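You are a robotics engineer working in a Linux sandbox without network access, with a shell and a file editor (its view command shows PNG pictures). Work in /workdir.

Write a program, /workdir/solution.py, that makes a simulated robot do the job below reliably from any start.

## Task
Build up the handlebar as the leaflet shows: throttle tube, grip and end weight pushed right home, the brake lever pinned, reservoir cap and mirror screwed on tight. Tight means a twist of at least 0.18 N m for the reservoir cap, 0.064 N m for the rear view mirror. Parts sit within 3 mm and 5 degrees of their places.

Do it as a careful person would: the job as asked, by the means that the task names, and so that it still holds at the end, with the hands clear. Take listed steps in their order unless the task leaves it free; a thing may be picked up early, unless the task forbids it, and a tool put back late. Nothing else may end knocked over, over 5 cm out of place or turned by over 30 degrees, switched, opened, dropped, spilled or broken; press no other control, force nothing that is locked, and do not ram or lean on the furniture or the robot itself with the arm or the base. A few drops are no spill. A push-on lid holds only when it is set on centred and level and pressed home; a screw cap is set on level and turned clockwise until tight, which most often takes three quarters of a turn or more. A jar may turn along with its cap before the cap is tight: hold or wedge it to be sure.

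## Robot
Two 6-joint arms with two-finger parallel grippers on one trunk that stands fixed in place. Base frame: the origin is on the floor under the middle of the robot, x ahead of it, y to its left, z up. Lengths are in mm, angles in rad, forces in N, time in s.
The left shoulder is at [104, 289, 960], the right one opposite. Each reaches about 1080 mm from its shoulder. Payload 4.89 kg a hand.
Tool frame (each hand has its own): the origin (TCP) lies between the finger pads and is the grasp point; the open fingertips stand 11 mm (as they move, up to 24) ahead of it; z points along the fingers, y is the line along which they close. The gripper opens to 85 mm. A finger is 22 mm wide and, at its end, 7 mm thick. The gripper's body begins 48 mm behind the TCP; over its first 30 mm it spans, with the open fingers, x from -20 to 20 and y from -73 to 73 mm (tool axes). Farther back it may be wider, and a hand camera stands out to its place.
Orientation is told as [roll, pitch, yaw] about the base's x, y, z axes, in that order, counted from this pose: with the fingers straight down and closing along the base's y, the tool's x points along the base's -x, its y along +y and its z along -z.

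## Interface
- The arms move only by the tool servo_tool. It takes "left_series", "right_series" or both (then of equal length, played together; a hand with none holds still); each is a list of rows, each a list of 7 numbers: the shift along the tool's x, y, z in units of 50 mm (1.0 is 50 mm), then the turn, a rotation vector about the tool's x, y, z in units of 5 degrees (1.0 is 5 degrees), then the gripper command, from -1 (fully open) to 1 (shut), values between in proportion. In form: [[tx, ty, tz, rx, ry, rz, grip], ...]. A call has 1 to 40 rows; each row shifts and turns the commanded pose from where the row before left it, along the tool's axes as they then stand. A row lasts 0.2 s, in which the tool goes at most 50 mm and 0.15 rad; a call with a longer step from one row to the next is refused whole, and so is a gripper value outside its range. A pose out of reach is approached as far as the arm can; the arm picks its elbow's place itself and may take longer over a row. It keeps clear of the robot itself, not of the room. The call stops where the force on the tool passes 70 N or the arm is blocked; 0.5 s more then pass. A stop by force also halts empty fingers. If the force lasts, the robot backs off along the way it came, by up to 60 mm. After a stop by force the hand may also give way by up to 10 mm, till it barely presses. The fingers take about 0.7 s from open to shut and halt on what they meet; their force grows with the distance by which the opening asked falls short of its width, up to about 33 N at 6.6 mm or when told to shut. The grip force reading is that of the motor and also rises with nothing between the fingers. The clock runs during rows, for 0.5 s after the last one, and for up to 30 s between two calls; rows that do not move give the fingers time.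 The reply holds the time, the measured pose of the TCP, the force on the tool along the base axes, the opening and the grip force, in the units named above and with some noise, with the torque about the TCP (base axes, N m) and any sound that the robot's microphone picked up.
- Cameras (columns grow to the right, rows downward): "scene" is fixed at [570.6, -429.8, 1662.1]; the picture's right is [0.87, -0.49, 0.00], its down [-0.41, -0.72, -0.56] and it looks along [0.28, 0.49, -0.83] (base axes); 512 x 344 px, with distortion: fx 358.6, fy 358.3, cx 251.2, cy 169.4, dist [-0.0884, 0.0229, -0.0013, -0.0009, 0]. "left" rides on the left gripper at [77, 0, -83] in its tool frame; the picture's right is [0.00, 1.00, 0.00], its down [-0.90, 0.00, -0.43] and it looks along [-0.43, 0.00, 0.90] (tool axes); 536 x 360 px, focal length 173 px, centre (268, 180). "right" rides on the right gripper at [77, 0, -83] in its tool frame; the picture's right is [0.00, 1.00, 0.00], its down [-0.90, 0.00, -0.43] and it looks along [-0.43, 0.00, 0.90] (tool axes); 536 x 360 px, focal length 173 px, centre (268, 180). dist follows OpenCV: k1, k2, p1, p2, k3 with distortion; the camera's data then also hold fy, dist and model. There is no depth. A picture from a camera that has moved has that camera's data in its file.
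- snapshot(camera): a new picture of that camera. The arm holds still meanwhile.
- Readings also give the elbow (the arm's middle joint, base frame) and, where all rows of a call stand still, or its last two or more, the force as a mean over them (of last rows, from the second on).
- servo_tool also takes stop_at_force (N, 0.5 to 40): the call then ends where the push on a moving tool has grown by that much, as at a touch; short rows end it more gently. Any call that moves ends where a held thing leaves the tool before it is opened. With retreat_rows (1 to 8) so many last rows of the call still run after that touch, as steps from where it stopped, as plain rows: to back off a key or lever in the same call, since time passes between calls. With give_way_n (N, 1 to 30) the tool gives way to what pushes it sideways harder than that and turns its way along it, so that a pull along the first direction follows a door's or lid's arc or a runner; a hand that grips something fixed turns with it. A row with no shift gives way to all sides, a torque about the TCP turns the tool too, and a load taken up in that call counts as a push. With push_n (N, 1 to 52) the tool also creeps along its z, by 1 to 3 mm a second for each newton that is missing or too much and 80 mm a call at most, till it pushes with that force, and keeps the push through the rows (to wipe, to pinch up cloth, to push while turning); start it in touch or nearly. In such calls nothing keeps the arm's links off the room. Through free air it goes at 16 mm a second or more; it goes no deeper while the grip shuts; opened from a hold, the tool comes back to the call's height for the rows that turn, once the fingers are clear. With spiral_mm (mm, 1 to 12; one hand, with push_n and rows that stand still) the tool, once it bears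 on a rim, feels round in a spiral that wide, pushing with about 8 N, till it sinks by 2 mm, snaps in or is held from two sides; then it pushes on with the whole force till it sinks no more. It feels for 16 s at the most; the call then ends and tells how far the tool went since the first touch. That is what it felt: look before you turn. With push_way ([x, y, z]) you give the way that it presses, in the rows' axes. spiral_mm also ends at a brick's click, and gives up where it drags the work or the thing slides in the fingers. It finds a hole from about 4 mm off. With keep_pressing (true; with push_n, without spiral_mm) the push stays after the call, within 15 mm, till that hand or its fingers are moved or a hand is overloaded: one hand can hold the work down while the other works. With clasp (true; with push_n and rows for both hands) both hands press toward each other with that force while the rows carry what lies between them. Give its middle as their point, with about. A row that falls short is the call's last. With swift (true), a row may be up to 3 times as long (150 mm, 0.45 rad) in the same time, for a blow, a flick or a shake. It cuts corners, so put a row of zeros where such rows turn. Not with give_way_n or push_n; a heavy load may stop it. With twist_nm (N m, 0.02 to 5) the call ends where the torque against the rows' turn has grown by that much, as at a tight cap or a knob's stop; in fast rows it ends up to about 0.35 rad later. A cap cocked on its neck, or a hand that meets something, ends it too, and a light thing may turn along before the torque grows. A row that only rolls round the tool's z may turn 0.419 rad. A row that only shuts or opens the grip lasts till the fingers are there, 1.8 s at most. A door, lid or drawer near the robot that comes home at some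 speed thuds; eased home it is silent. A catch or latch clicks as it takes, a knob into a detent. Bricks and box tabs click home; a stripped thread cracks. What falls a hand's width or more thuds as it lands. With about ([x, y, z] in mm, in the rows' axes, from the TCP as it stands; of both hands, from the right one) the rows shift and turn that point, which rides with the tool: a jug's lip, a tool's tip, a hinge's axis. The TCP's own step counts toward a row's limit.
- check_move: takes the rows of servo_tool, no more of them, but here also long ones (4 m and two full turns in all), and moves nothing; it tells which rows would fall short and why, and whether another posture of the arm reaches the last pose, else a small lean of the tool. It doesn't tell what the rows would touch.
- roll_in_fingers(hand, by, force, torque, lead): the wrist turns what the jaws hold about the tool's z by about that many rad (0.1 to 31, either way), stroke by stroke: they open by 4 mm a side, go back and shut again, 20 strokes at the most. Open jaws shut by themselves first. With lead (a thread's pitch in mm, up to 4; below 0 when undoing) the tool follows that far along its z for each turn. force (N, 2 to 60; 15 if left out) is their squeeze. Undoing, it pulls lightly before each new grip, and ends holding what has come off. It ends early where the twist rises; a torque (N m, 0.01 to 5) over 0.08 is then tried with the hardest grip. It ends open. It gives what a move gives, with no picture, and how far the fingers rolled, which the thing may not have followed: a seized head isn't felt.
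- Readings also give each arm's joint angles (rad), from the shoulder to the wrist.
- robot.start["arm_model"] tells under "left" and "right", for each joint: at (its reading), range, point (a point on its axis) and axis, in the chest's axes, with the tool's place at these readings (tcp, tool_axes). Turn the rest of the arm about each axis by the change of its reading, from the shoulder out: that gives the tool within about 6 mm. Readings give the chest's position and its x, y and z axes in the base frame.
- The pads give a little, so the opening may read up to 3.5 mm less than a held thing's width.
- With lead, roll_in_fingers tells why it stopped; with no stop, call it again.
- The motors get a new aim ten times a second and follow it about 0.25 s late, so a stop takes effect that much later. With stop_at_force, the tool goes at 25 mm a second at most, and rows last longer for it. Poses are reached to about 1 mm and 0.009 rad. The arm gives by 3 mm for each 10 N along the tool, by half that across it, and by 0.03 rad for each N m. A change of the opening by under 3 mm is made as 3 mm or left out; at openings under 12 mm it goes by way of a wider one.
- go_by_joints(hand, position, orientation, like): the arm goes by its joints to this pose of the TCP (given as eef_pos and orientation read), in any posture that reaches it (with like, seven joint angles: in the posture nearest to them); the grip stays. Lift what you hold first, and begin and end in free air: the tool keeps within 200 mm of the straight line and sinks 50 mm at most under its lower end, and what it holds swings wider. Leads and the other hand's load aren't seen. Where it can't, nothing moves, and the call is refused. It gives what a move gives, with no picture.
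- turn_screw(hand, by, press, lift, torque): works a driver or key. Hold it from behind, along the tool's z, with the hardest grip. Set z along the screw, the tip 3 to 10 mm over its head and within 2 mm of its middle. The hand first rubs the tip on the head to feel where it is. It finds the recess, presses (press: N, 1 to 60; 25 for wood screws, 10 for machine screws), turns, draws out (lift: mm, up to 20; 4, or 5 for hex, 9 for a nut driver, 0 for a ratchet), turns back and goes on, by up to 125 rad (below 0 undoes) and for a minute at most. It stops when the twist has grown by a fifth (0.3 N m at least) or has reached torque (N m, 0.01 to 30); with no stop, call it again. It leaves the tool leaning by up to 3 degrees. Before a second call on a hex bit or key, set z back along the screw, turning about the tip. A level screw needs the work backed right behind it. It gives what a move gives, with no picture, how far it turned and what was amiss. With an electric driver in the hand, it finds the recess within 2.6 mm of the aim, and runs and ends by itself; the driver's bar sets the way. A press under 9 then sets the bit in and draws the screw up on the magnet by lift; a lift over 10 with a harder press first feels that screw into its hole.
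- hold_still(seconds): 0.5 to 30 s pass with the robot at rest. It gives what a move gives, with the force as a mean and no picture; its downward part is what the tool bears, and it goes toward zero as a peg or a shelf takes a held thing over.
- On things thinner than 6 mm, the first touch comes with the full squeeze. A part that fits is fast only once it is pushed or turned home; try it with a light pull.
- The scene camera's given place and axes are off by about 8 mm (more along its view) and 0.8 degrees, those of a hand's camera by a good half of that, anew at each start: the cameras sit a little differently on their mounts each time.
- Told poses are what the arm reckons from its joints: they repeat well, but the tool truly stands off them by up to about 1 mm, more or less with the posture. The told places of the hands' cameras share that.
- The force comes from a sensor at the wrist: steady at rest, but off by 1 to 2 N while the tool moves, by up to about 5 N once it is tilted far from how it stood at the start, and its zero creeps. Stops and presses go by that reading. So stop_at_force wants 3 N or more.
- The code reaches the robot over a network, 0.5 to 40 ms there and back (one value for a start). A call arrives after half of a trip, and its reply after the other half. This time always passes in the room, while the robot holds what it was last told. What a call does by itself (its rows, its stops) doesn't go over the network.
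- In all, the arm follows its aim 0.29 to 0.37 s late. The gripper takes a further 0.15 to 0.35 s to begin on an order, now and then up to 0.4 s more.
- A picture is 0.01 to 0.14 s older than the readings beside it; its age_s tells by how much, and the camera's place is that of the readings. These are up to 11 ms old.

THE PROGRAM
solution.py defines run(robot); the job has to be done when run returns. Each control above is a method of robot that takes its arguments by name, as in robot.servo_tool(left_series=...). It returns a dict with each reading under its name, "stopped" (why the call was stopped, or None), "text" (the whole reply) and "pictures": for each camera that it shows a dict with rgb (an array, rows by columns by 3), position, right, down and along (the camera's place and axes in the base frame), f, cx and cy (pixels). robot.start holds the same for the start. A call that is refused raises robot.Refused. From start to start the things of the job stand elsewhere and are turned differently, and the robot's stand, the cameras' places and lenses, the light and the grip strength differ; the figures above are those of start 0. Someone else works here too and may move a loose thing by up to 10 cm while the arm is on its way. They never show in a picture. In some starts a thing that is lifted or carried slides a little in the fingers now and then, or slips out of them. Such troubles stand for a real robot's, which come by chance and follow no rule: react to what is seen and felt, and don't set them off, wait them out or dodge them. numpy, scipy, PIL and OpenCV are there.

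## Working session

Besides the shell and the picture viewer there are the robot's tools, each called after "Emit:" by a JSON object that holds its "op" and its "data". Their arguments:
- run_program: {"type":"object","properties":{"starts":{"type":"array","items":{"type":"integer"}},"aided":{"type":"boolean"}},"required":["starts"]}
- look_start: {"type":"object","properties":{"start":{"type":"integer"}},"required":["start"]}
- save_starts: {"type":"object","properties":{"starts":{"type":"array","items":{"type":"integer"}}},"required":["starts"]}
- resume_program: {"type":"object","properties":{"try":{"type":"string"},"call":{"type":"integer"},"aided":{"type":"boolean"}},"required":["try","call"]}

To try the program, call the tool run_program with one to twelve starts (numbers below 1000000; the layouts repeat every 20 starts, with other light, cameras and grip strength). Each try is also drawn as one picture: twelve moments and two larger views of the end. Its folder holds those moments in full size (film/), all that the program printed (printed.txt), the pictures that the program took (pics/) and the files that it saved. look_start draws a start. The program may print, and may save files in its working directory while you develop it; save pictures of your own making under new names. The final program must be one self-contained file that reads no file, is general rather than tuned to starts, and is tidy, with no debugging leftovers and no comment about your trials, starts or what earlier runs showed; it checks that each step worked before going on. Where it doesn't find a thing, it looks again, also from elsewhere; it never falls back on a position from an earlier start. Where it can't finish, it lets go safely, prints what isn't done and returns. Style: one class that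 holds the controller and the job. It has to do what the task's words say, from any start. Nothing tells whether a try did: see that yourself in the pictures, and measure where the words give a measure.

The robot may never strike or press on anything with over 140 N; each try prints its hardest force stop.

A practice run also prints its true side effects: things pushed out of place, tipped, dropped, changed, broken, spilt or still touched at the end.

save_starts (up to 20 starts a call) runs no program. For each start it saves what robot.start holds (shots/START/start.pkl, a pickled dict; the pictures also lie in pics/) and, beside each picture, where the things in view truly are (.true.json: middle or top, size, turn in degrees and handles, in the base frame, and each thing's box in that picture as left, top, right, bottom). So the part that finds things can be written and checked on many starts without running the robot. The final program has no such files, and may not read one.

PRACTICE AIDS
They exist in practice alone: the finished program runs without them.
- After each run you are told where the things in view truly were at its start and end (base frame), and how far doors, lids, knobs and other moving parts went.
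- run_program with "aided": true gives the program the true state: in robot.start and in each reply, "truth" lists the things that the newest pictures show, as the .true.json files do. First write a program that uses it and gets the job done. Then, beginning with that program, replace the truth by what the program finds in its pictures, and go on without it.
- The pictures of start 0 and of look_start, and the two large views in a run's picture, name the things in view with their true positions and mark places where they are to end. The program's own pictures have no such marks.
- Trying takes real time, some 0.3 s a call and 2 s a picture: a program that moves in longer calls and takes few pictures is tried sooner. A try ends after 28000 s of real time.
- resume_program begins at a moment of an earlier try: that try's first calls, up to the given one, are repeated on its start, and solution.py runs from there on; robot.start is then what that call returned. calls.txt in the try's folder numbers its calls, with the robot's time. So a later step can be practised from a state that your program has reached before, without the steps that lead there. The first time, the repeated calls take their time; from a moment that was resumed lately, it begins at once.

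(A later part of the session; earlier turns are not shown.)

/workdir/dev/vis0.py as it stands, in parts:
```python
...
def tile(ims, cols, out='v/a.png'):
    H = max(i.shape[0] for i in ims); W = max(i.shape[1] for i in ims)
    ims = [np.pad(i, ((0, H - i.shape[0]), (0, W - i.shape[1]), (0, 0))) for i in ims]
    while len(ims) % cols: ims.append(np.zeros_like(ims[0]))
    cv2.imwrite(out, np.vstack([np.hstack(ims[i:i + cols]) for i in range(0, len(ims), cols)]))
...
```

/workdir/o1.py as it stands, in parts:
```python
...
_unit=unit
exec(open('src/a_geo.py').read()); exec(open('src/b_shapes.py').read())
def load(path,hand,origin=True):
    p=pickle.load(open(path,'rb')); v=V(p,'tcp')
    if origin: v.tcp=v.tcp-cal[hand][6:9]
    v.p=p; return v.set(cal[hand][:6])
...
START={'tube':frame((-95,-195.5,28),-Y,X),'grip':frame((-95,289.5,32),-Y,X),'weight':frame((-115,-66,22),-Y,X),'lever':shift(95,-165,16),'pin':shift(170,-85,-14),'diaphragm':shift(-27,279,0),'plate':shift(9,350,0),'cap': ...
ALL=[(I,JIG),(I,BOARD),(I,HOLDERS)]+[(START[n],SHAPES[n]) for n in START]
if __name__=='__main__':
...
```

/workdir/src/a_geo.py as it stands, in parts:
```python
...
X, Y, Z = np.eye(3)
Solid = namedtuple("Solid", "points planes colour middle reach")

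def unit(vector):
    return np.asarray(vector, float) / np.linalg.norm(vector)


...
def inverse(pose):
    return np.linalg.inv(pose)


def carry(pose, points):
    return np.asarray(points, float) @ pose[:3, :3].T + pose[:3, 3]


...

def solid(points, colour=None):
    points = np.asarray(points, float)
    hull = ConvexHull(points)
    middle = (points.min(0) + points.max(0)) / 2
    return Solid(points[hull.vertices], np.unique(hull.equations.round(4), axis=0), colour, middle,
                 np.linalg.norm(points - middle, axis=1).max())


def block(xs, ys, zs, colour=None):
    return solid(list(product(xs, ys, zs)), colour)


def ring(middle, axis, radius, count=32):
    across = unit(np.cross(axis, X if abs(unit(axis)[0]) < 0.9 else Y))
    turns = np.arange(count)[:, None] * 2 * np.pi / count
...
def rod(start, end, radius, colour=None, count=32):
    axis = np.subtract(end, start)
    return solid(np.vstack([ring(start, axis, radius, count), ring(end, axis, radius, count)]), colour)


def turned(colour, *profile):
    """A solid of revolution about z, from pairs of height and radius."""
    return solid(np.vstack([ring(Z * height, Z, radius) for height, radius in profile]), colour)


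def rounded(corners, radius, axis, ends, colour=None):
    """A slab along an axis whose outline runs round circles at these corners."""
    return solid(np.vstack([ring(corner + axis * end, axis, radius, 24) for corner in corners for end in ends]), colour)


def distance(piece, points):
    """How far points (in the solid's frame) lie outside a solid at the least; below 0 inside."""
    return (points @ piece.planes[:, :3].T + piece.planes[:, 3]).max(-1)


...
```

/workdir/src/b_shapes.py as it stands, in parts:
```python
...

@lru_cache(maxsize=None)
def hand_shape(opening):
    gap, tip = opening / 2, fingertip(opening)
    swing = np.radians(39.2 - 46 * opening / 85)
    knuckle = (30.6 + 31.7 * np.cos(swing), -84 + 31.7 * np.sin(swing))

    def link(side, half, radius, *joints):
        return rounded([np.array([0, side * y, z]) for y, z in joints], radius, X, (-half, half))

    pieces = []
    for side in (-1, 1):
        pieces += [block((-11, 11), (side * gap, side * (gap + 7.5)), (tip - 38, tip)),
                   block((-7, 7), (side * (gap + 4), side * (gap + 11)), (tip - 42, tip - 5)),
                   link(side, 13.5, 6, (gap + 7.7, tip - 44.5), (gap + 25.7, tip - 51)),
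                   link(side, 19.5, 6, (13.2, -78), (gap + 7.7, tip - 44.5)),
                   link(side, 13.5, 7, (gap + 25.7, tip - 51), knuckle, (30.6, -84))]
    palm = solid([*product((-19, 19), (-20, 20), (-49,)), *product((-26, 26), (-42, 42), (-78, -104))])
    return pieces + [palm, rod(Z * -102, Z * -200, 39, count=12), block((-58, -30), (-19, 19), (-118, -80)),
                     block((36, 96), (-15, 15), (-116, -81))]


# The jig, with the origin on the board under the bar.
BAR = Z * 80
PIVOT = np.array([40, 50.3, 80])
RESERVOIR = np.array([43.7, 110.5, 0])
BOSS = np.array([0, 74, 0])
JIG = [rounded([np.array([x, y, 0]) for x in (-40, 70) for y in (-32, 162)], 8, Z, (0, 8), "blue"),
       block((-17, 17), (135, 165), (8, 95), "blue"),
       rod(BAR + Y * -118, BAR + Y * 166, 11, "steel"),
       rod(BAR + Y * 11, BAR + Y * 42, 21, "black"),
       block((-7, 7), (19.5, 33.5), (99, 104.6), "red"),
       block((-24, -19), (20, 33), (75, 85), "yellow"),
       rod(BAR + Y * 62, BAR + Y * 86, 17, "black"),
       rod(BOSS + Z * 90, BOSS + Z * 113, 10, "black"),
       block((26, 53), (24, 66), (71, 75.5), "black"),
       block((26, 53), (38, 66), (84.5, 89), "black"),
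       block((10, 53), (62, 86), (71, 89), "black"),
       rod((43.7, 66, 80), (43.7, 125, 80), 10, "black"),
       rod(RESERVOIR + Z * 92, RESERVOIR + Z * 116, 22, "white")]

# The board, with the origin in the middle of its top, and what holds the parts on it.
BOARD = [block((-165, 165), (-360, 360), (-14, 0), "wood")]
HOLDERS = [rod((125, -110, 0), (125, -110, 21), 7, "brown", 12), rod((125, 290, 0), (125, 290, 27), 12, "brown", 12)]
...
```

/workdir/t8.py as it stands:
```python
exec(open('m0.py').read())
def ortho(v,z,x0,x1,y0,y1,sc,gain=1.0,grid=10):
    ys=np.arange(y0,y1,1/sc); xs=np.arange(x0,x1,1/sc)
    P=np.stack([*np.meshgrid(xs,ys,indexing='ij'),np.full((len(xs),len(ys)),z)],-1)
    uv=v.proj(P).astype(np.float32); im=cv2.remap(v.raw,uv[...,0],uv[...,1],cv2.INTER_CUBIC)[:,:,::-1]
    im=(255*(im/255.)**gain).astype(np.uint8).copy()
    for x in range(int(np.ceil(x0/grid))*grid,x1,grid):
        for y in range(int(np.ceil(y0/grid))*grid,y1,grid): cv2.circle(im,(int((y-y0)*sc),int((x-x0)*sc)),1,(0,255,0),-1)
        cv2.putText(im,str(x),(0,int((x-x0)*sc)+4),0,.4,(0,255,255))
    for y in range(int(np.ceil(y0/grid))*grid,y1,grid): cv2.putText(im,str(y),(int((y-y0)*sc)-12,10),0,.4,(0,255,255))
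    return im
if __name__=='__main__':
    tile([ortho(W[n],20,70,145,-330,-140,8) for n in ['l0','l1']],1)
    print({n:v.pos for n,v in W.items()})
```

View /workdir/v/a.png

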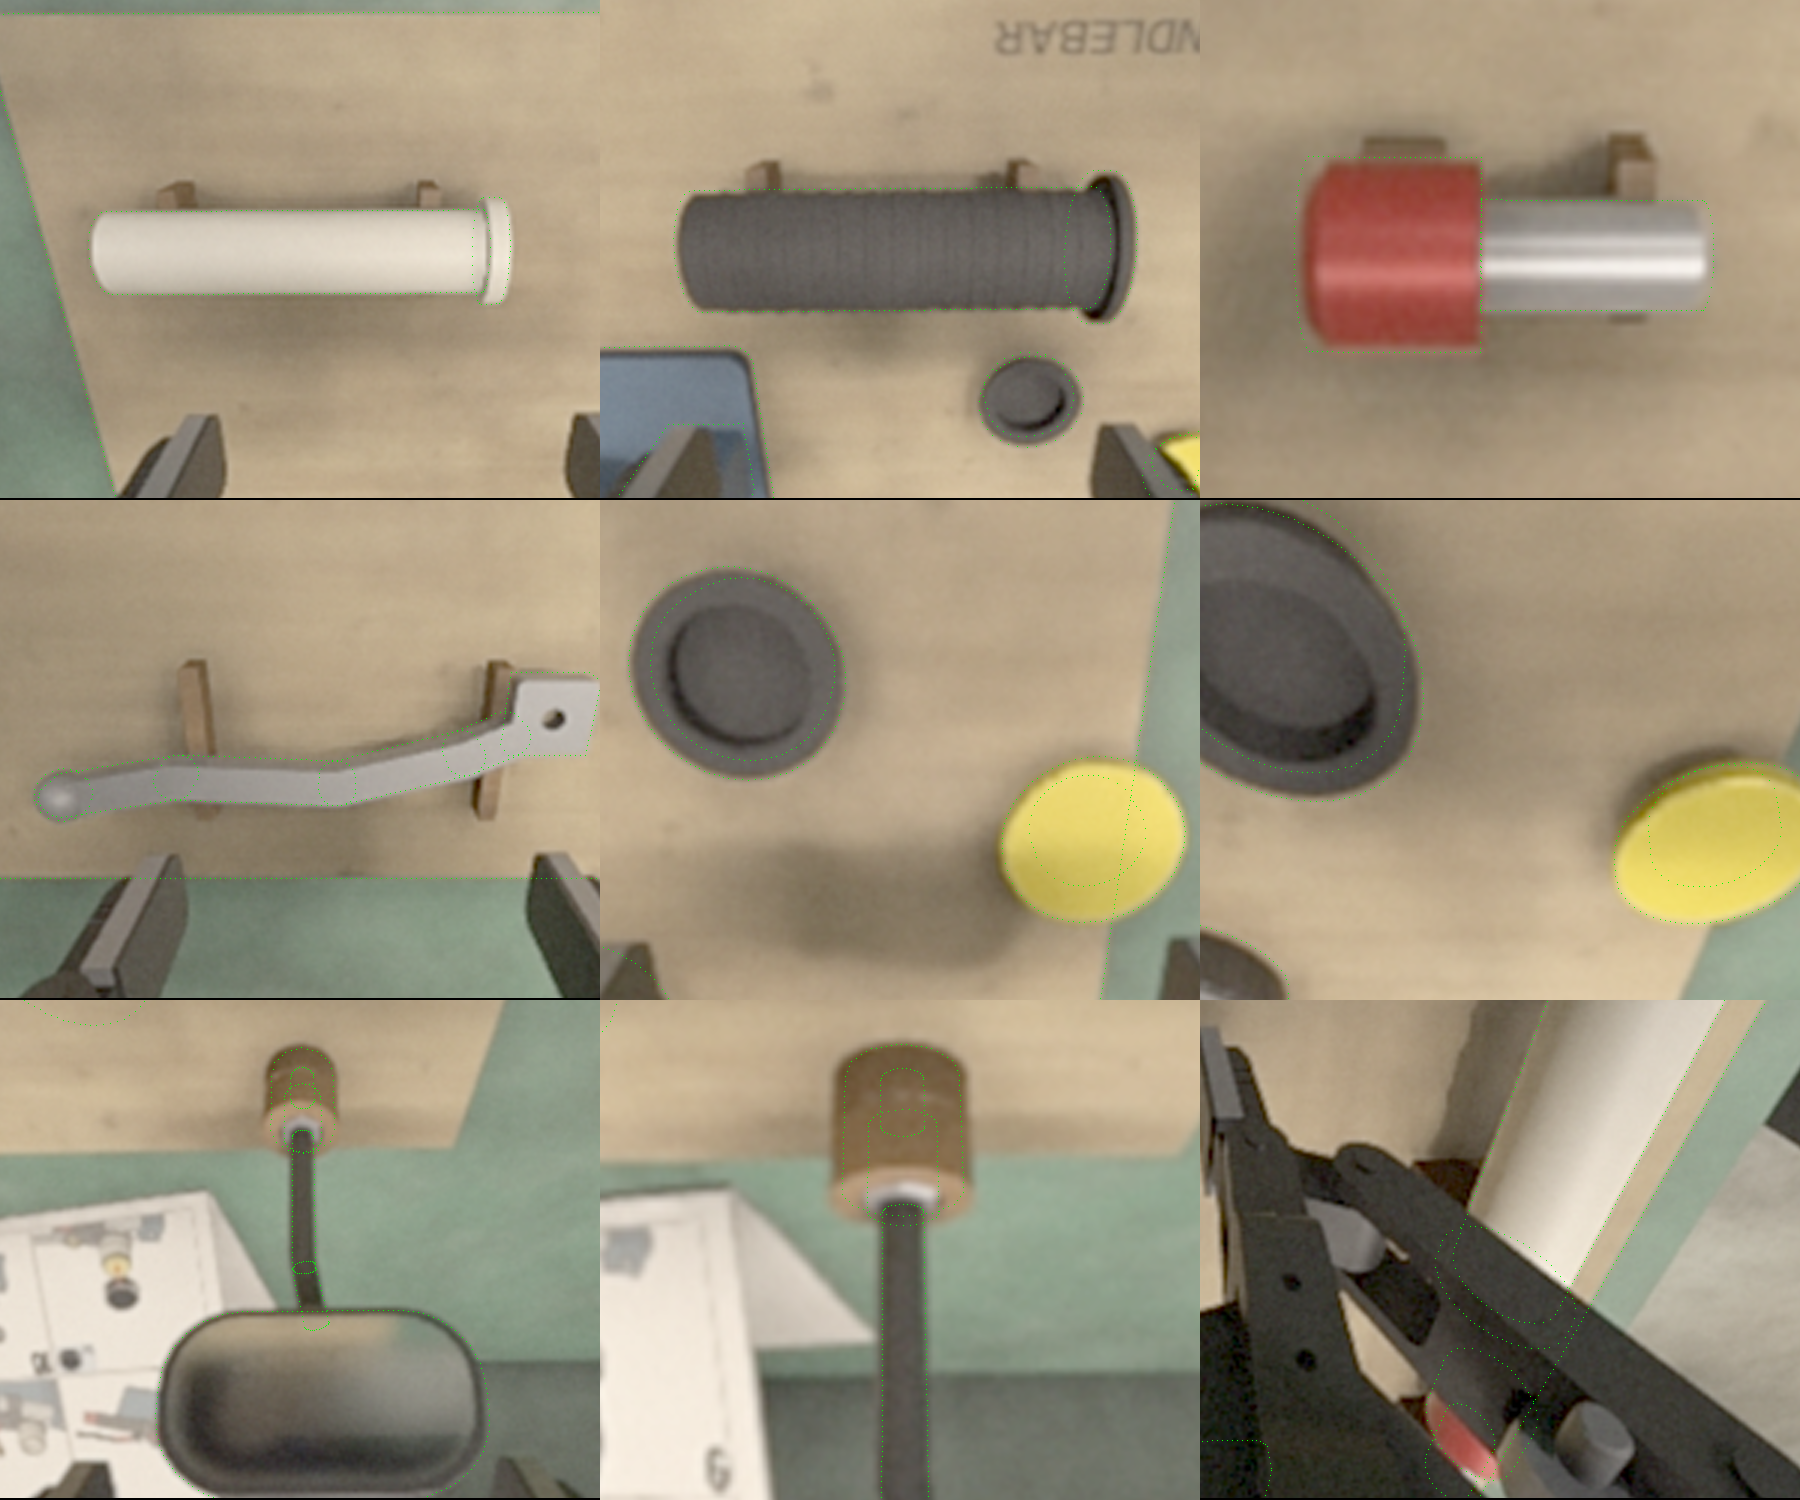

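```bash
cd /workdir; cat > c0.py <<'EOF'
import pickle,json,numpy as np,cv2
np.set_printoptions(precision=2, suppress=True, linewidth=170)
ims=[]
for s in range(20):
    d=pickle.load(open(f'shots/{s}/start.pkl','rb'))
    y0={2:-130,7:-130,11:-130,18:-130,19:-130,1:-80,16:-80,0:70,17:170}.get(s,-30)
    out=[]
    for h in ('left','right'):
        p=d['pictures'][h]; C=np.column_stack([p['right'],p['down'],p['along']])
        def col(P):
            q=(P-p['position'])@C; u=(q[:,:2]/q[:,2:]*p['f']+[p['cx'],p['cy']]).astype(int); ok=(u[:,0]>=0)&(u[:,0]<536)&(u[:,1]>=0)&(u[:,1]<205)
            return np.median(p['rgb'][u[ok,1],u[ok,0]],0) if ok.sum()>5 else np.full(3,np.nan)
        g=np.random.rand(3000,2); w=col(np.c_[650+g[:,0]*300,y0-340+g[:,1]*680,np.full(3000,754)]); b=col(np.c_[600+g[:,0]*30,y0-340+g[:,1]*680,np.full(3000,740)]); f=col(np.c_[450+g[:,0]*100,y0-340+g[:,1]*680,np.full(3000,740)])
        out.append(f"w{w.astype(int)} {np.log(w[[0,2]]/w[1])} b{np.log(b[[0,2]]/b[1])} f{np.log(f[[0,2]]/f[1])}")
    print(s,np.array(d['left_eef_pos']).astype(int),np.array(d['right_eef_pos']).astype(int),d['pictures']['left']['f'],out[1],'|',out[0][:28])
    ims.append(cv2.resize(np.hstack([d['pictures'][h]['rgb'][:,:,::-1] for h in ('right','left')]),None,fx=.42,fy=.42,interpolation=cv2.INTER_AREA))
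cv2.imwrite('v/a.png',np.vstack([np.hstack(ims[i:i+4]) for i in range(0,20,4)]))
EOF
python3 c0.py 2>/dev/null
```

```text
0 [ 622  467 1072] [ 550 -105 1101] 172.8 w[150 127  92] [ 0.17 -0.32] b[-0.2  -0.19] f[ 0.05 -0.14] | w[159 134  98] [ 0.17 -0.31]
1 [ 530  179 1060] [ 572 -291 1073] 172.8 w[252 172 102] [ 0.38 -0.52] b[ 0.08 -0.38] f[ 0.29 -0.33] | w[172 139  92] [ 0.21 -0.41]
2 [ 538  154 1100] [ 547 -239 1061] 172.8 w[156 134  98] [ 0.15 -0.31] b[-0.22 -0.18] f[ 0.03 -0.1 ] | w[146 120  84] [ 0.2  -0.36]
3 [ 607  235 1137] [ 529 -182 1124] 172.8 w[176 144 102] [ 0.2  -0.34] b[-0.14 -0.21] f[ 0.07 -0.14] | w[170 118  78] [ 0.37 -0.41]
4 [ 519  211 1146] [ 597 -202 1077] 172.8 w[227 188 134] [ 0.19 -0.34] b[-0.14 -0.24] f[ 0.07 -0.19] | w[231 192 135] [ 0.18 -0.35]
5 [ 593  315 1069] [ 523 -201 1060] 172.8 w[166 137  95] [ 0.19 -0.37] b[-0.18 -0.22] f[ 0.06 -0.16] | w[159 129  91] [ 0.21 -0.35]
6 [ 492  266 1063] [ 515 -221 1115] 172.8 w[200 171 129] [ 0.16 -0.28] b[-0.18 -0.17] f[-0.01 -0.09] | w[214 183 138] [ 0.16 -0.28]
7 [ 548  114 1131] [ 472 -302 1120] 172.8 w[158 132  96] [ 0.18 -0.32] b[-0.17 -0.19] f[ 0.05 -0.13] | w[139 118  90] [ 0.16 -0.27]
8 [ 534  170 1039] [ 525 -196 1115] 172.8 w[162 122  80] [ 0.28 -0.42] b[-0.05 -0.28] f[ 0.16 -0.22] | w[164 128  85] [ 0.25 -0.41]
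9 [ 566  280 1142] [ 586 -295 1137] 172.8 w[151 124  87] [ 0.2  -0.35] b[-0.14 -0.23] f[ 0.09 -0.19] | w[159 130  93] [ 0.2  -0.33]
10 [ 588  191 1112] [ 510 -229 1111] 172.8 w[172 137  92] [ 0.23 -0.4 ] b[-0.13 -0.26] f[ 0.09 -0.21] | w[134 107  74] [ 0.23 -0.37]
11 [ 643  165 1039] [ 495 -261 1081] 172.8 w[124 107  73] [ 0.15 -0.38] b[-0.25 -0.23] f[-0.02 -0.14] | w[134 114  81] [ 0.16 -0.34]
12 [ 548  233 1069] [ 631 -238 1045] 172.8 w[147 124  90] [ 0.17 -0.32] b[-0.18 -0.2 ] f[ 0.04 -0.14] | w[162 136  95] [ 0.17 -0.36]
13 [ 506  240 1068] [ 542 -277 1130] 172.8 w[157 131  94] [ 0.18 -0.33] b[-0.18 -0.21] f[ 0.07 -0.17] | w[178 143  97] [ 0.22 -0.38]
14 [ 567  224 1088] [ 524 -197 1118] 172.8 w[186 156 117] [ 0.18 -0.29] b[-0.17 -0.16] f[ 0.03 -0.09] | w[165 138 101] [ 0.18 -0.31]
15 [ 609  335 1041] [ 604 -291 1148] 172.8 w[180 149 111] [ 0.19 -0.29] b[-0.16 -0.19] f[ 0.06 -0.12] | w[202 144  94] [ 0.34 -0.43]
16 [ 510  231 1065] [ 536 -268 1118] 172.8 w[191 157 111] [ 0.2  -0.35] b[-0.14 -0.22] f[ 0.08 -0.17] | w[193 160 115] [ 0.19 -0.33]
17 [ 605  400 1079] [ 553  -88 1110] 172.8 w[185 145 103] [ 0.24 -0.34] b[-0.09 -0.23] f[ 0.16 -0.18] | w[150 118  84] [ 0.24 -0.34]
18 [ 530  182 1123] [ 580 -368 1091] 172.8 w[190 161 116] [ 0.17 -0.32] b[-0.17 -0.22] f[ 0.05 -0.14] | w[192 154 109] [ 0.22 -0.35]
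19 [ 402  584 1050] [ 683 -335 1050] 172.8 w[211 168 120] [ 0.23 -0.34] b[-0.09 -0.23] f[ 0.11 -0.18] | w[-9223372036854775808 -9223
```

View /workdir/v/a.png

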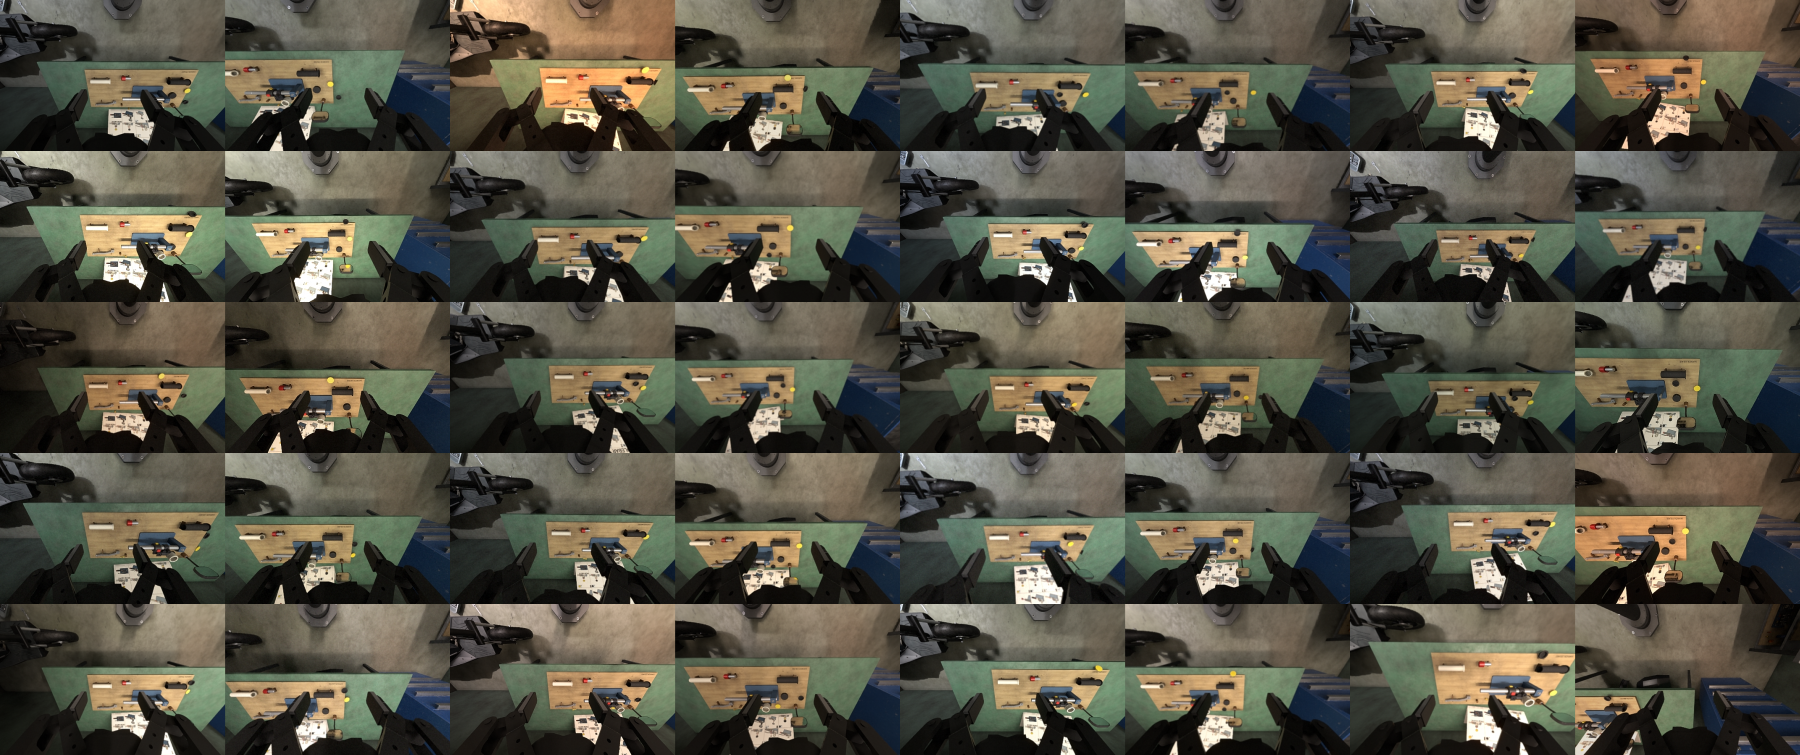

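```bash
cd /workdir; python3 - <<'EOF'
import pickle,json,numpy as np
for s in (0,1,7,11,17,19):
    d=pickle.load(open(f'shots/{s}/start.pkl','rb')); print(s,d['left_orientation'],d['left_joint angles'],d['right_orientation'],d['right_joint angles'],d['chest position'])
print(d['arm_model']['right']['point'],d['arm_model']['right']['axis'])
import glob,re
for f in sorted(glob.glob('shots/*/pics/*.true.json')):
    for t in json.load(open(f))['things']:
        if 'leaflet' in t['name']: print(f,t)
EOF
python3 - <<'EOF'
import os; os.chdir('/workdir')
exec(open('o1.py').read().split("if __name__")[0])
import json
v=load('runs/025_start9/n2.pkl','left'); print([t for t in v.p['truth'] if 'leaflet' in t['name']])
# holders and leaflet from pictures with everything taken off
exec(open('t8.py').read().split('\n',1)[1].split("if __name__")[0])
a=load('runs/025_start9/n2.pkl','left'); b=load('runs/022_start9/c3.pkl','left')
tile([ortho(v,z,-150,260,-340,340,2.5,.7,20) for v,z in [(W['top0'],10)]]+[ortho(b,20,-150,-50,-340,340,2.5,.7,20),ortho(a,20,-150,-50,-340,340,2.5,.7,20)],1)
im=cv2.imread('v/a.png'); cv2.imwrite('v/a.png',np.vstack([im[:1025],im[1025:1275],im[2050:2300]]))
EOF
```

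```text
0 [-0.002, 0.0, 0.0] [-0.325, 0.145, 0.0, 1.595, 1.74, 1.569, -0.325] [0.002, 0.0, -0.002] [0.337, 0.18, 0.0, 1.478, 1.66, 1.569, 0.339] [-0.0, 0.0, 960.1]
1 [0.001, 0.002, 0.0] [0.216, 0.066, 0.0, 1.712, 1.778, 1.573, 0.216] [0.0, 0.0, 0.0] [-0.009, 0.059, 0.0, 1.689, 1.749, 1.571, -0.01] [-0.1, -0.1, 960.1]
7 [0.0, 0.0, 0.0] [0.325, 0.162, 0.0, 1.422, 1.585, 1.571, 0.325] [0.0, 0.0, 0.0] [-0.038, -0.201, 0.0, 1.808, 1.607, 1.571, -0.038] [-0.2, -0.2, 960.2]
11 [0.0, 0.0, -0.001] [0.199, 0.332, 0.0, 1.447, 1.778, 1.571, 0.197] [0.0, 0.0, -0.001] [0.056, -0.103, 0.0, 1.826, 1.723, 1.571, 0.056] [0.1, -0.0, 959.9]
17 [0.0, 0.0, 0.0] [-0.213, 0.098, 0.0, 1.63, 1.728, 1.571, -0.213] [0.0, 0.0, 0.0] [0.363, 0.209, 0.0, 1.421, 1.63, 1.571, 0.363] [-0.1, 0.1, 960.3]
19 [-0.001, 0.0, 0.0] [-0.808, -0.309, 0.0, 2.066, 1.756, 1.571, -0.806] [0.0, 0.0, 0.0] [-0.08, 0.311, 0.0, 1.447, 1.758, 1.571, -0.079] [-0.0, -0.0, 959.8]
[[60.0, -420.0, 0.0], [71.0, -282.4, 0.0], [71.0, -282.4, 0.0], [189.8, -423.3, 404.7], [573.8, -453.9, 332.0], [583.8, -327.3, 332.0], [683.5, -335.2, 232.0]] [[0.0, 0.0, 1.0], [0.0794, 0.9968, 0.0], [0.0, 0.0, 0.0], [0.0794, 0.9968, 0.0], [-0.0794, -0.9968, 0.0], [-0.9968, 0.0794, 0.0002], [-0.0002, -0.0003, -1.0]]
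[{'name': 'handlebar leaflet', 'centre': [1142.0, 18.0, 873.0], 'size': [420.0, 193.0, 265.0], 'yaw': -79.0, 'tilt': 0, 'foot_top_z': [740.0, 1005.0]}]
```

View /workdir/v/a.png

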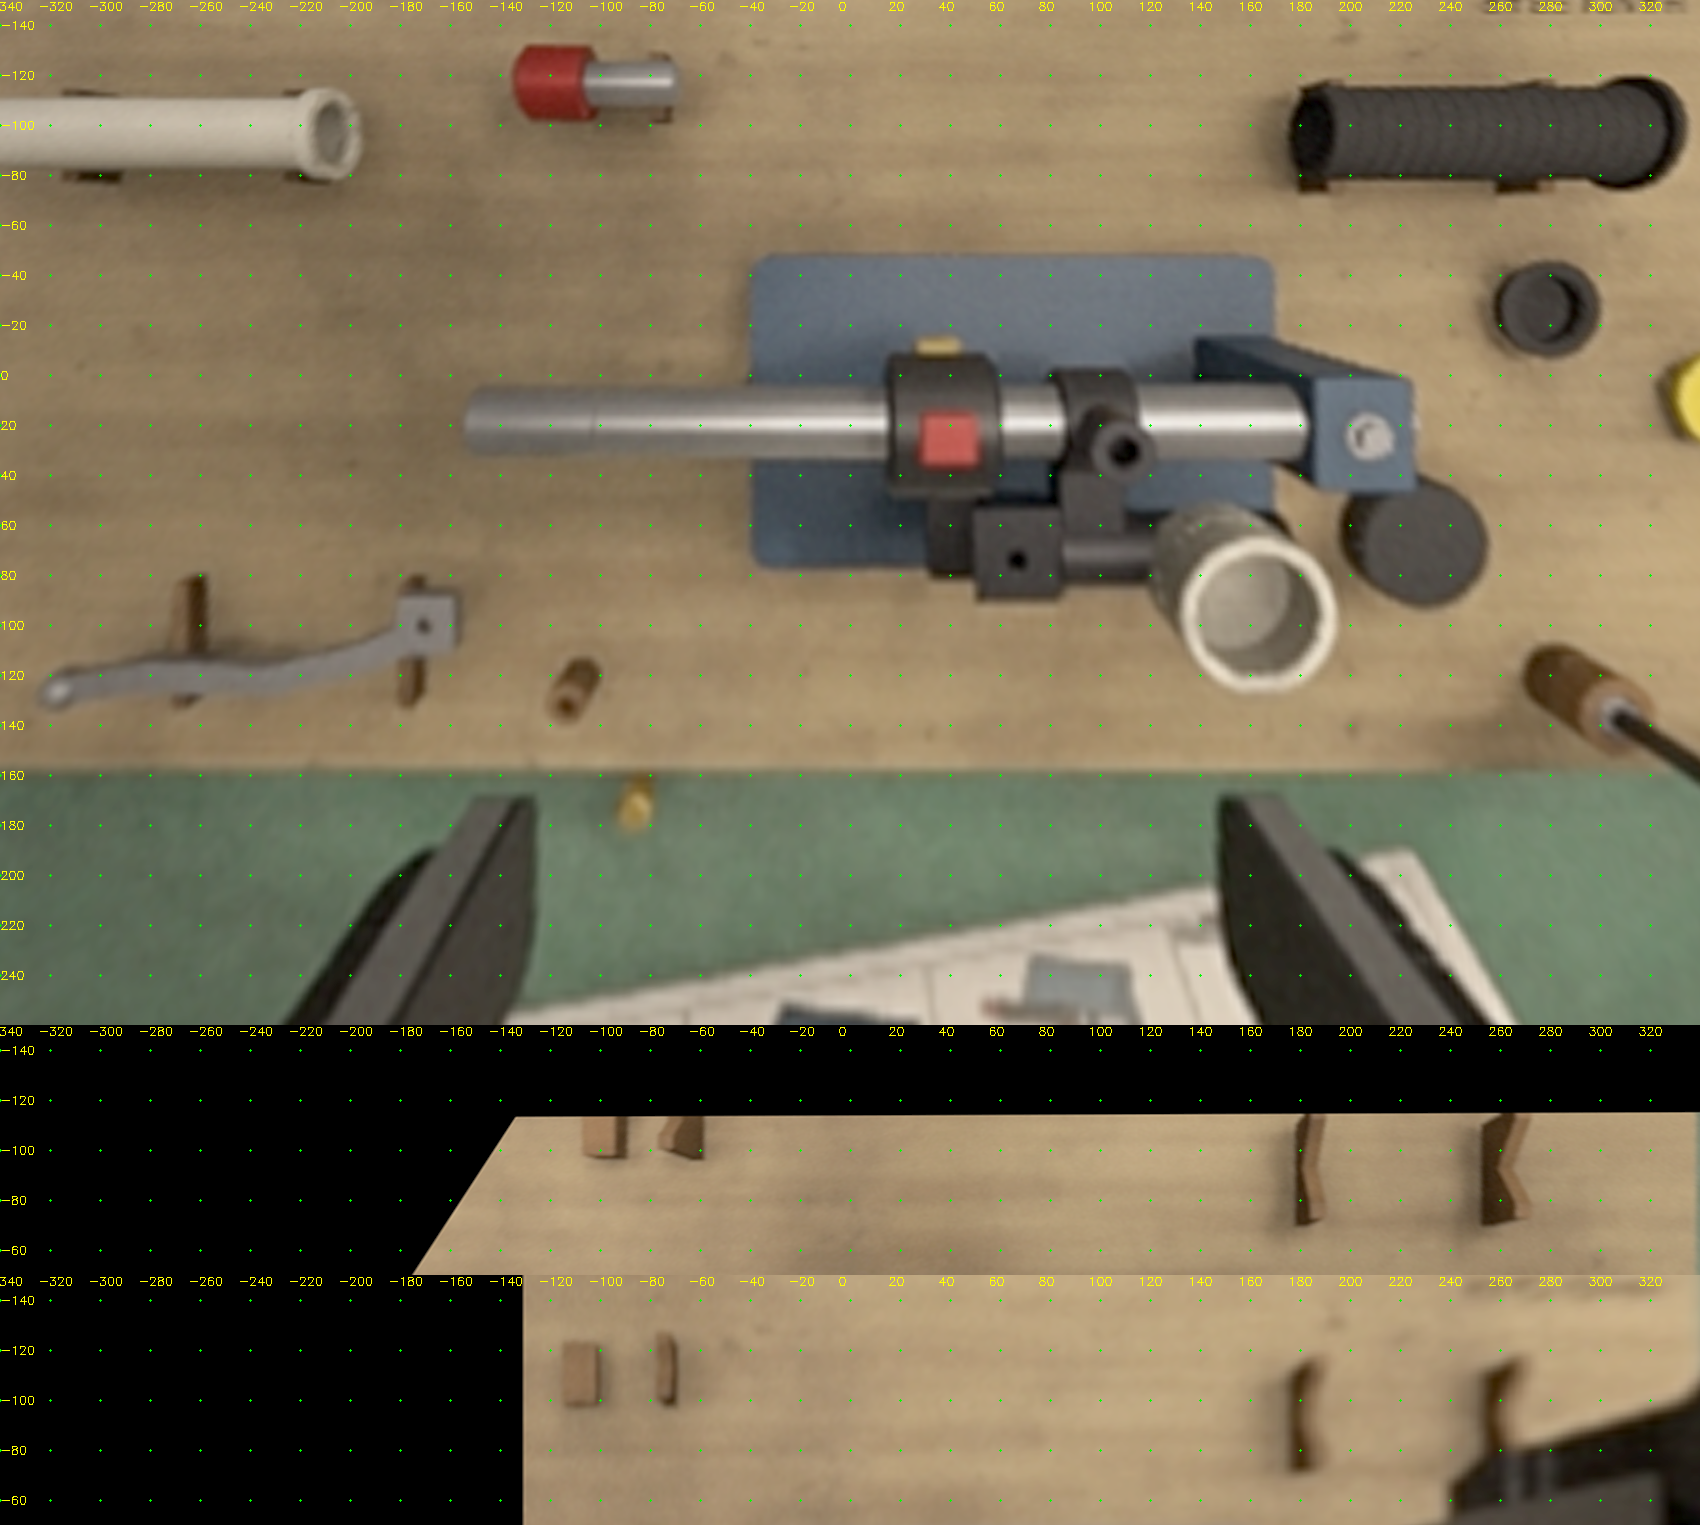

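```bash
cd /workdir; python3 - <<'EOF'
s=open('src/a_geo.py').read()
a=s.index('def solid(points'); b=s.index('def block(')
s=s[:a]+'''def solid(points, colour=None):
    """The convex hull of points. An edge is its two ends and the planes of the faces that meet in it."""
    points = np.asarray(points, float)
    hull = ConvexHull(points)
    faces, corners = np.nonzero(hull.neighbors > np.arange(hull.nsimplex)[:, None])
    ends = points[hull.simplices[faces[:, None], (corners[:, None] + (1, 2)) % 3]]
    sides = hull.equations[np.column_stack([faces, hull.neighbors[faces, corners]])]
    bent = np.abs(sides[:, 0] - sides[:, 1]).max(1) > 1e-4
    middle = (points.min(0) + points.max(0)) / 2
    return Solid(points[hull.vertices], np.unique(hull.equations.round(4), axis=0), ends[bent], sides[bent], colour,
                 middle, np.linalg.norm(points - middle, axis=1).max())


'''+s[b:]
s=s.replace('"points planes colour middle reach"','"points planes ends sides colour middle reach"')
s=s.replace('''def turned(colour''','''def capsule(start, end, radius, colour=None):
    ways = np.array([unit(way) for way in product((-1, 0, 1), repeat=3) if any(way)]) * radius
    return solid(np.vstack([start + ways, end + ways]), colour)


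def turned(colour''')
s+='''
def fill(shape, spacing, depth=np.inf):
    """Points spread through the solids of a shape, down to this depth under their surface."""
    clouds = []
    for piece in shape:
        gap = max(spacing, piece.reach / 12)
        lines = [np.linspace(low, high, int((high - low) / gap) + 2)
                 for low, high in zip(piece.points.min(0), piece.points.max(0))]
        grid = np.stack(np.meshgrid(*lines), -1).reshape(-1, 3)
        outside = distance(piece, grid)
        clouds += [grid[(outside < 0.01) & (outside > -depth)], piece.points[::len(piece.points) // 24 + 1]]
    return np.vstack(clouds)


def silhouette(piece, eye, gap):
    """Points on a solid's outline as seen from eye, gap rad apart, and the outward normals there."""
    facing = piece.sides[..., :3] @ eye + piece.sides[..., 3] > 0
    starts, ends = piece.ends[facing[:, 0] != facing[:, 1]].transpose(1, 0, 2)
    normals = np.cross(starts - eye, ends - starts)
    lengths = np.linalg.norm(normals, axis=1) + 1e-9
    normals *= (np.sign(((starts - piece.middle) * normals).sum(1)) / lengths)[:, None]
    marks = np.r_[0, np.cumsum(lengths / (((starts + ends) / 2 - eye) ** 2).sum(1))]
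    gap = max(gap, marks[-1] / 300)
    spots = np.interp(np.arange(gap / 2, marks[-1], gap), marks, np.arange(len(marks)))
    edge = spots.astype(int)
    return starts[edge] + (ends - starts)[edge] * (spots - edge)[:, None], normals[edge]

'''
open('src/a_geo.py','w').write(s)
s=open('src/b_shapes.py').read()
a=s.index('# The jig, with')
s=s[:a]+'''@lru_cache(maxsize=None)
def hand_points(opening):
    return fill(hand_shape(opening), 7, depth=4)


# The jig has its origin on the board under the bar, which points to -y; the board has it in the middle of its top.
# A part has its origin at its leading end, and its z points back along the way that it goes on.
BAR = Z * 80
PIVOT = np.array([40, 50.3, 80])
RESERVOIR = np.array([43.7, 110.5, 0])
BOSS = np.array([0, 74, 0])
LEVER_LINE = [np.array([x, y, 0]) for x, y in ((6, -11), (12, -23), (22, -60), (20, -108), (26, -143))]
SHAPES = {
    "board": [block((-165, 165), (-360, 360), (-14, 0), "wood")],
    "holders": [rod((125, -110, 0), (125, -110, 21), 6.5, "brown", 12), rod((125, 290, 0), (125, 290, 27), 12, "brown", 12),
                block((-129, -101), (-120, -106), (0, 7), "brown"), block((-129, -101), (-77, -71), (0, 18), "brown"),
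                *(block((-116, -74), (y - 3, y + 3), (0, 24), "brown") for y in (185, 264)),
                *(block((-112, -78), (y - 3, y + 3), (0, 22), "brown") for y in (-298, -216)),
                *(block((80, 132), (y - 3.5, y + 3.5), (0, 12), "brown") for y in (-265, -175))],
    "bench": [block((-230, 700), (-1000, 1000), (-100, -14))],
    "leaflet": [solid([*product((-96, 96), (-210, 210), (0,)), (0, -210, 265), (0, 210, 265)], "white")],
    "jig": [rounded([np.array([x, y, 0]) for x in (-40, 70) for y in (-32, 162)], 8, Z, (0, 8), "blue"),
            block((-17, 17), (135, 165), (8, 95), "blue"),
            rod(BAR + Y * -118, BAR + Y * 166, 11, "steel"),
            rod(BAR + Y * 11, BAR + Y * 42, 21, "black"),
            block((-7, 7), (19.5, 33.5), (99, 104.6), "red"),
            rod(BAR + Y * 62, BAR + Y * 84, 16.5, "black"),
            rod(BOSS + Z * 90, BOSS + Z * 113, 9, "black"),
            block((26, 53), (24, 62), (71, 75.5), "black"),
            block((26, 53), (38, 62), (84.5, 89), "black"),
            block((10, 44), (62, 82), (73, 87), "black"),
            rod((40, 62, 80), (40, 128, 80), 9.5, "black"),
            rod(RESERVOIR + Z * 89, RESERVOIR + Z * 116, 21.5, "white")],
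    "tube": [turned("white", (5, 13.3), (125, 13.3)), turned("white", (0, 17), (5, 17))],
    "grip": [turned("black", (4, 17.6), (119, 17.6)), turned("black", (0, 22), (4, 22))],
    "weight": [turned("red", (34, 15), (56, 15), (60, 12)), turned("steel", (0, 7.5), (2, 8.5), (34, 8.5))],
    "lever": [*(rounded(ends, 5.5, Z, (-4, 4), "steel") for ends in zip(LEVER_LINE, LEVER_LINE[1:])),
              block((-11, 11), (-11, 11), (-4, 4), "steel"), capsule(LEVER_LINE[-1], LEVER_LINE[-1], 8.3, "steel")],
    "pin": [turned("brass", (20, 6.5), (32, 6.5)), turned("brass", (0, 3), (20, 3))],
    "diaphragm": [turned("black", (9, 20), (12, 20)), turned("black", (0, 17), (9, 17))],
    "plate": [turned("yellow", (7, 19), (11, 19)), turned("yellow", (0, 12), (7, 12))],
    "cap": [turned("black", (0, 25), (18, 25))],
    "mirror": [rounded([np.array([0, y, z]) for y in (-19, 29) for z in (129, 137)], 24, X, (-8, 8), "black"),
               turned("black", (30, 4), (85, 4)), rod((0, 0, 85), (0, 4, 106), 4, "black"),
               turned("steel", (0, 4.5), (11, 4.5)), turned("steel", (11, 7), (30, 7))],
}

'''
open('src/b_shapes.py','w').write(s)
s=open('o1.py').read()
s=s.replace("ALL=[(I,JIG),(I,BOARD),(I,HOLDERS)]+","ALL=[(I,SHAPES[n]) for n in ('jig','board','holders')]+")
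open('o1.py','w').write(s)
EOF
cat > c1.py <<'EOF'
exec(open('o1.py').read().split("if __name__")[0])
import collections
D=collections.defaultdict(list)
for n,v in W.items():
    if n[0] in 'f' or n[:2] in('w2','w4','w6','w8') or n=='leaf1': continue
    uv=np.stack(np.meshgrid(np.arange(0,536,1.),np.arange(0,205,1.)),-1).reshape(-1,2); rays=v.ray(uv)
    best=np.full(len(uv),1e9); lab=np.full(len(uv),-1); names=[]
    for (pose,shape),nm in zip(ALL+[(I,SHAPES['bench'])],['jig','board','holders']+list(START)+['bench']):
        Ti=inverse(pose); e=carry(Ti,v.pos); r=rays@Ti[:3,:3].T
        for s in shape:
            sl=r@s.planes[:,:3].T; cut=-(s.planes[:,:3]@e+s.planes[:,3])/np.where(sl==0,1e-9,sl)
            t0=np.where(sl<0,cut,0).max(1); t1=np.where(sl>=0,cut,1e9).min(1); hit=(t0<t1)&(t0<best)
            best[hit]=t0[hit]; lab[hit]=len(names); names.append(nm+':'+str(s.colour))
    lab=lab.reshape(205,536); rgb=v.rgb[:205]
    get=lambda i: rgb[cv2.erode((lab==i).astype(np.uint8),np.ones((3,3)))>0]
    wood=np.median(get(names.index('board:wood')),0)
    for i,nm in enumerate(names): D[nm].append(np.log((get(i)+.5)/wood))
for nm,l in D.items():
    c=np.vstack(l); f=np.c_[c[:,0]-c[:,1],c[:,2]-c[:,1],c[:,1]]
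    q=np.percentile(f,[5,25,50,75,95],axis=0); print(f'{nm:16s} {len(c):7d} a',q[:,0],'b',q[:,1],'l',q[:,2])
EOF
python3 c1.py
```

```text
jig:blue           94047 a [-0.46 -0.41 -0.36 -0.31 -0.21] b [0.33 0.46 0.5  0.53 0.57] l [-1.45 -0.89 -0.46 -0.24 -0.08]
jig:steel          28084 a [-0.19 -0.16 -0.15 -0.13 -0.05] b [0.05 0.24 0.29 0.31 0.34] l [-2.16 -0.37 -0.22  0.06  0.63]
jig:black          10219 a [-0.18 -0.13 -0.11 -0.08  0.09] b [0.13 0.25 0.3  0.33 0.38] l [-2.64 -1.52 -1.24 -0.94 -0.58]
jig:red              745 a [0.67 0.78 0.85 0.98 1.07] b [0.16 0.19 0.22 0.24 0.26] l [-1.08 -0.89 -0.71 -0.58 -0.46]
jig:white           6202 a [-0.14 -0.12 -0.11 -0.1  -0.07] b [0.1  0.16 0.19 0.21 0.23] l [-1.02 -0.49 -0.17  0.06  0.37]
board:wood        859243 a [-0.03 -0.02 -0.01  0.    0.02] b [-0.04 -0.01 -0.    0.01  0.03] l [-0.42 -0.15  0.    0.14  0.3 ]
holders:brown      12014 a [-0.    0.11  0.19  0.29  0.61] b [-1.33 -0.5  -0.25 -0.08  0.03] l [-2.85 -1.66 -1.09 -0.52 -0.16]
tube:white         23796 a [-0.15 -0.14 -0.13 -0.11 -0.05] b [0.03 0.18 0.21 0.23 0.24] l [-0.47  0.16  0.4   0.54  0.8 ]
grip:black         37271 a [-0.15 -0.13 -0.11 -0.08  0.04] b [0.01 0.22 0.26 0.28 0.31] l [-2.34 -1.44 -1.19 -1.02 -0.87]
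weight:red          6570 a [0.65 0.96 1.15 1.26 1.44] b [-0.35 -0.11  0.08  0.19  0.27] l [-1.94 -1.66 -1.39 -1.   -0.19]
weight:steel        3790 a [-0.19 -0.16 -0.14 -0.11 -0.02] b [0.07 0.25 0.29 0.31 0.34] l [-0.53 -0.26 -0.05  0.27  0.83]
lever:steel        13077 a [-0.17 -0.16 -0.15 -0.12 -0.06] b [0.15 0.25 0.3  0.31 0.32] l [-0.68 -0.4  -0.07  0.11  0.2 ]
pin:brass            837 a [-0.13  0.01  0.03  0.1   0.16] b [-1.37 -0.95 -0.6  -0.5  -0.32] l [-0.94 -0.63 -0.22  0.14  0.23]
diaphragm:black     9275 a [-0.16 -0.13 -0.11 -0.08 -0.  ] b [0.08 0.23 0.26 0.29 0.33] l [-2.31 -1.53 -1.27 -1.1  -0.91]
plate:yellow        4675 a [-0.08 -0.06 -0.05 -0.05 -0.03] b [-1.13 -1.04 -0.9  -0.78 -0.63] l [0.04 0.3  0.44 0.56 0.64]
cap:black           6151 a [-0.16 -0.14 -0.13 -0.1   0.05] b [-0.06  0.24  0.28  0.29  0.31] l [-1.71 -1.01 -0.79 -0.53 -0.36]
mirror:black         122 a [-0.23 -0.15 -0.09  0.04  0.12] b [-0.34 -0.02  0.1   0.17  0.23] l [-1.95 -1.74 -1.49 -1.35 -1.22]
mirror:steel          20 a [-0.16 -0.14 -0.12 -0.1  -0.06] b [0.25 0.28 0.29 0.32 0.33] l [-0.54 -0.28 -0.1   0.25  0.4 ]
bench:None        515767 a [-0.46 -0.42 -0.38 -0.32 -0.13] b [0.1  0.12 0.15 0.18 0.26] l [-0.66 -0.23 -0.06  0.07  0.63]
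```

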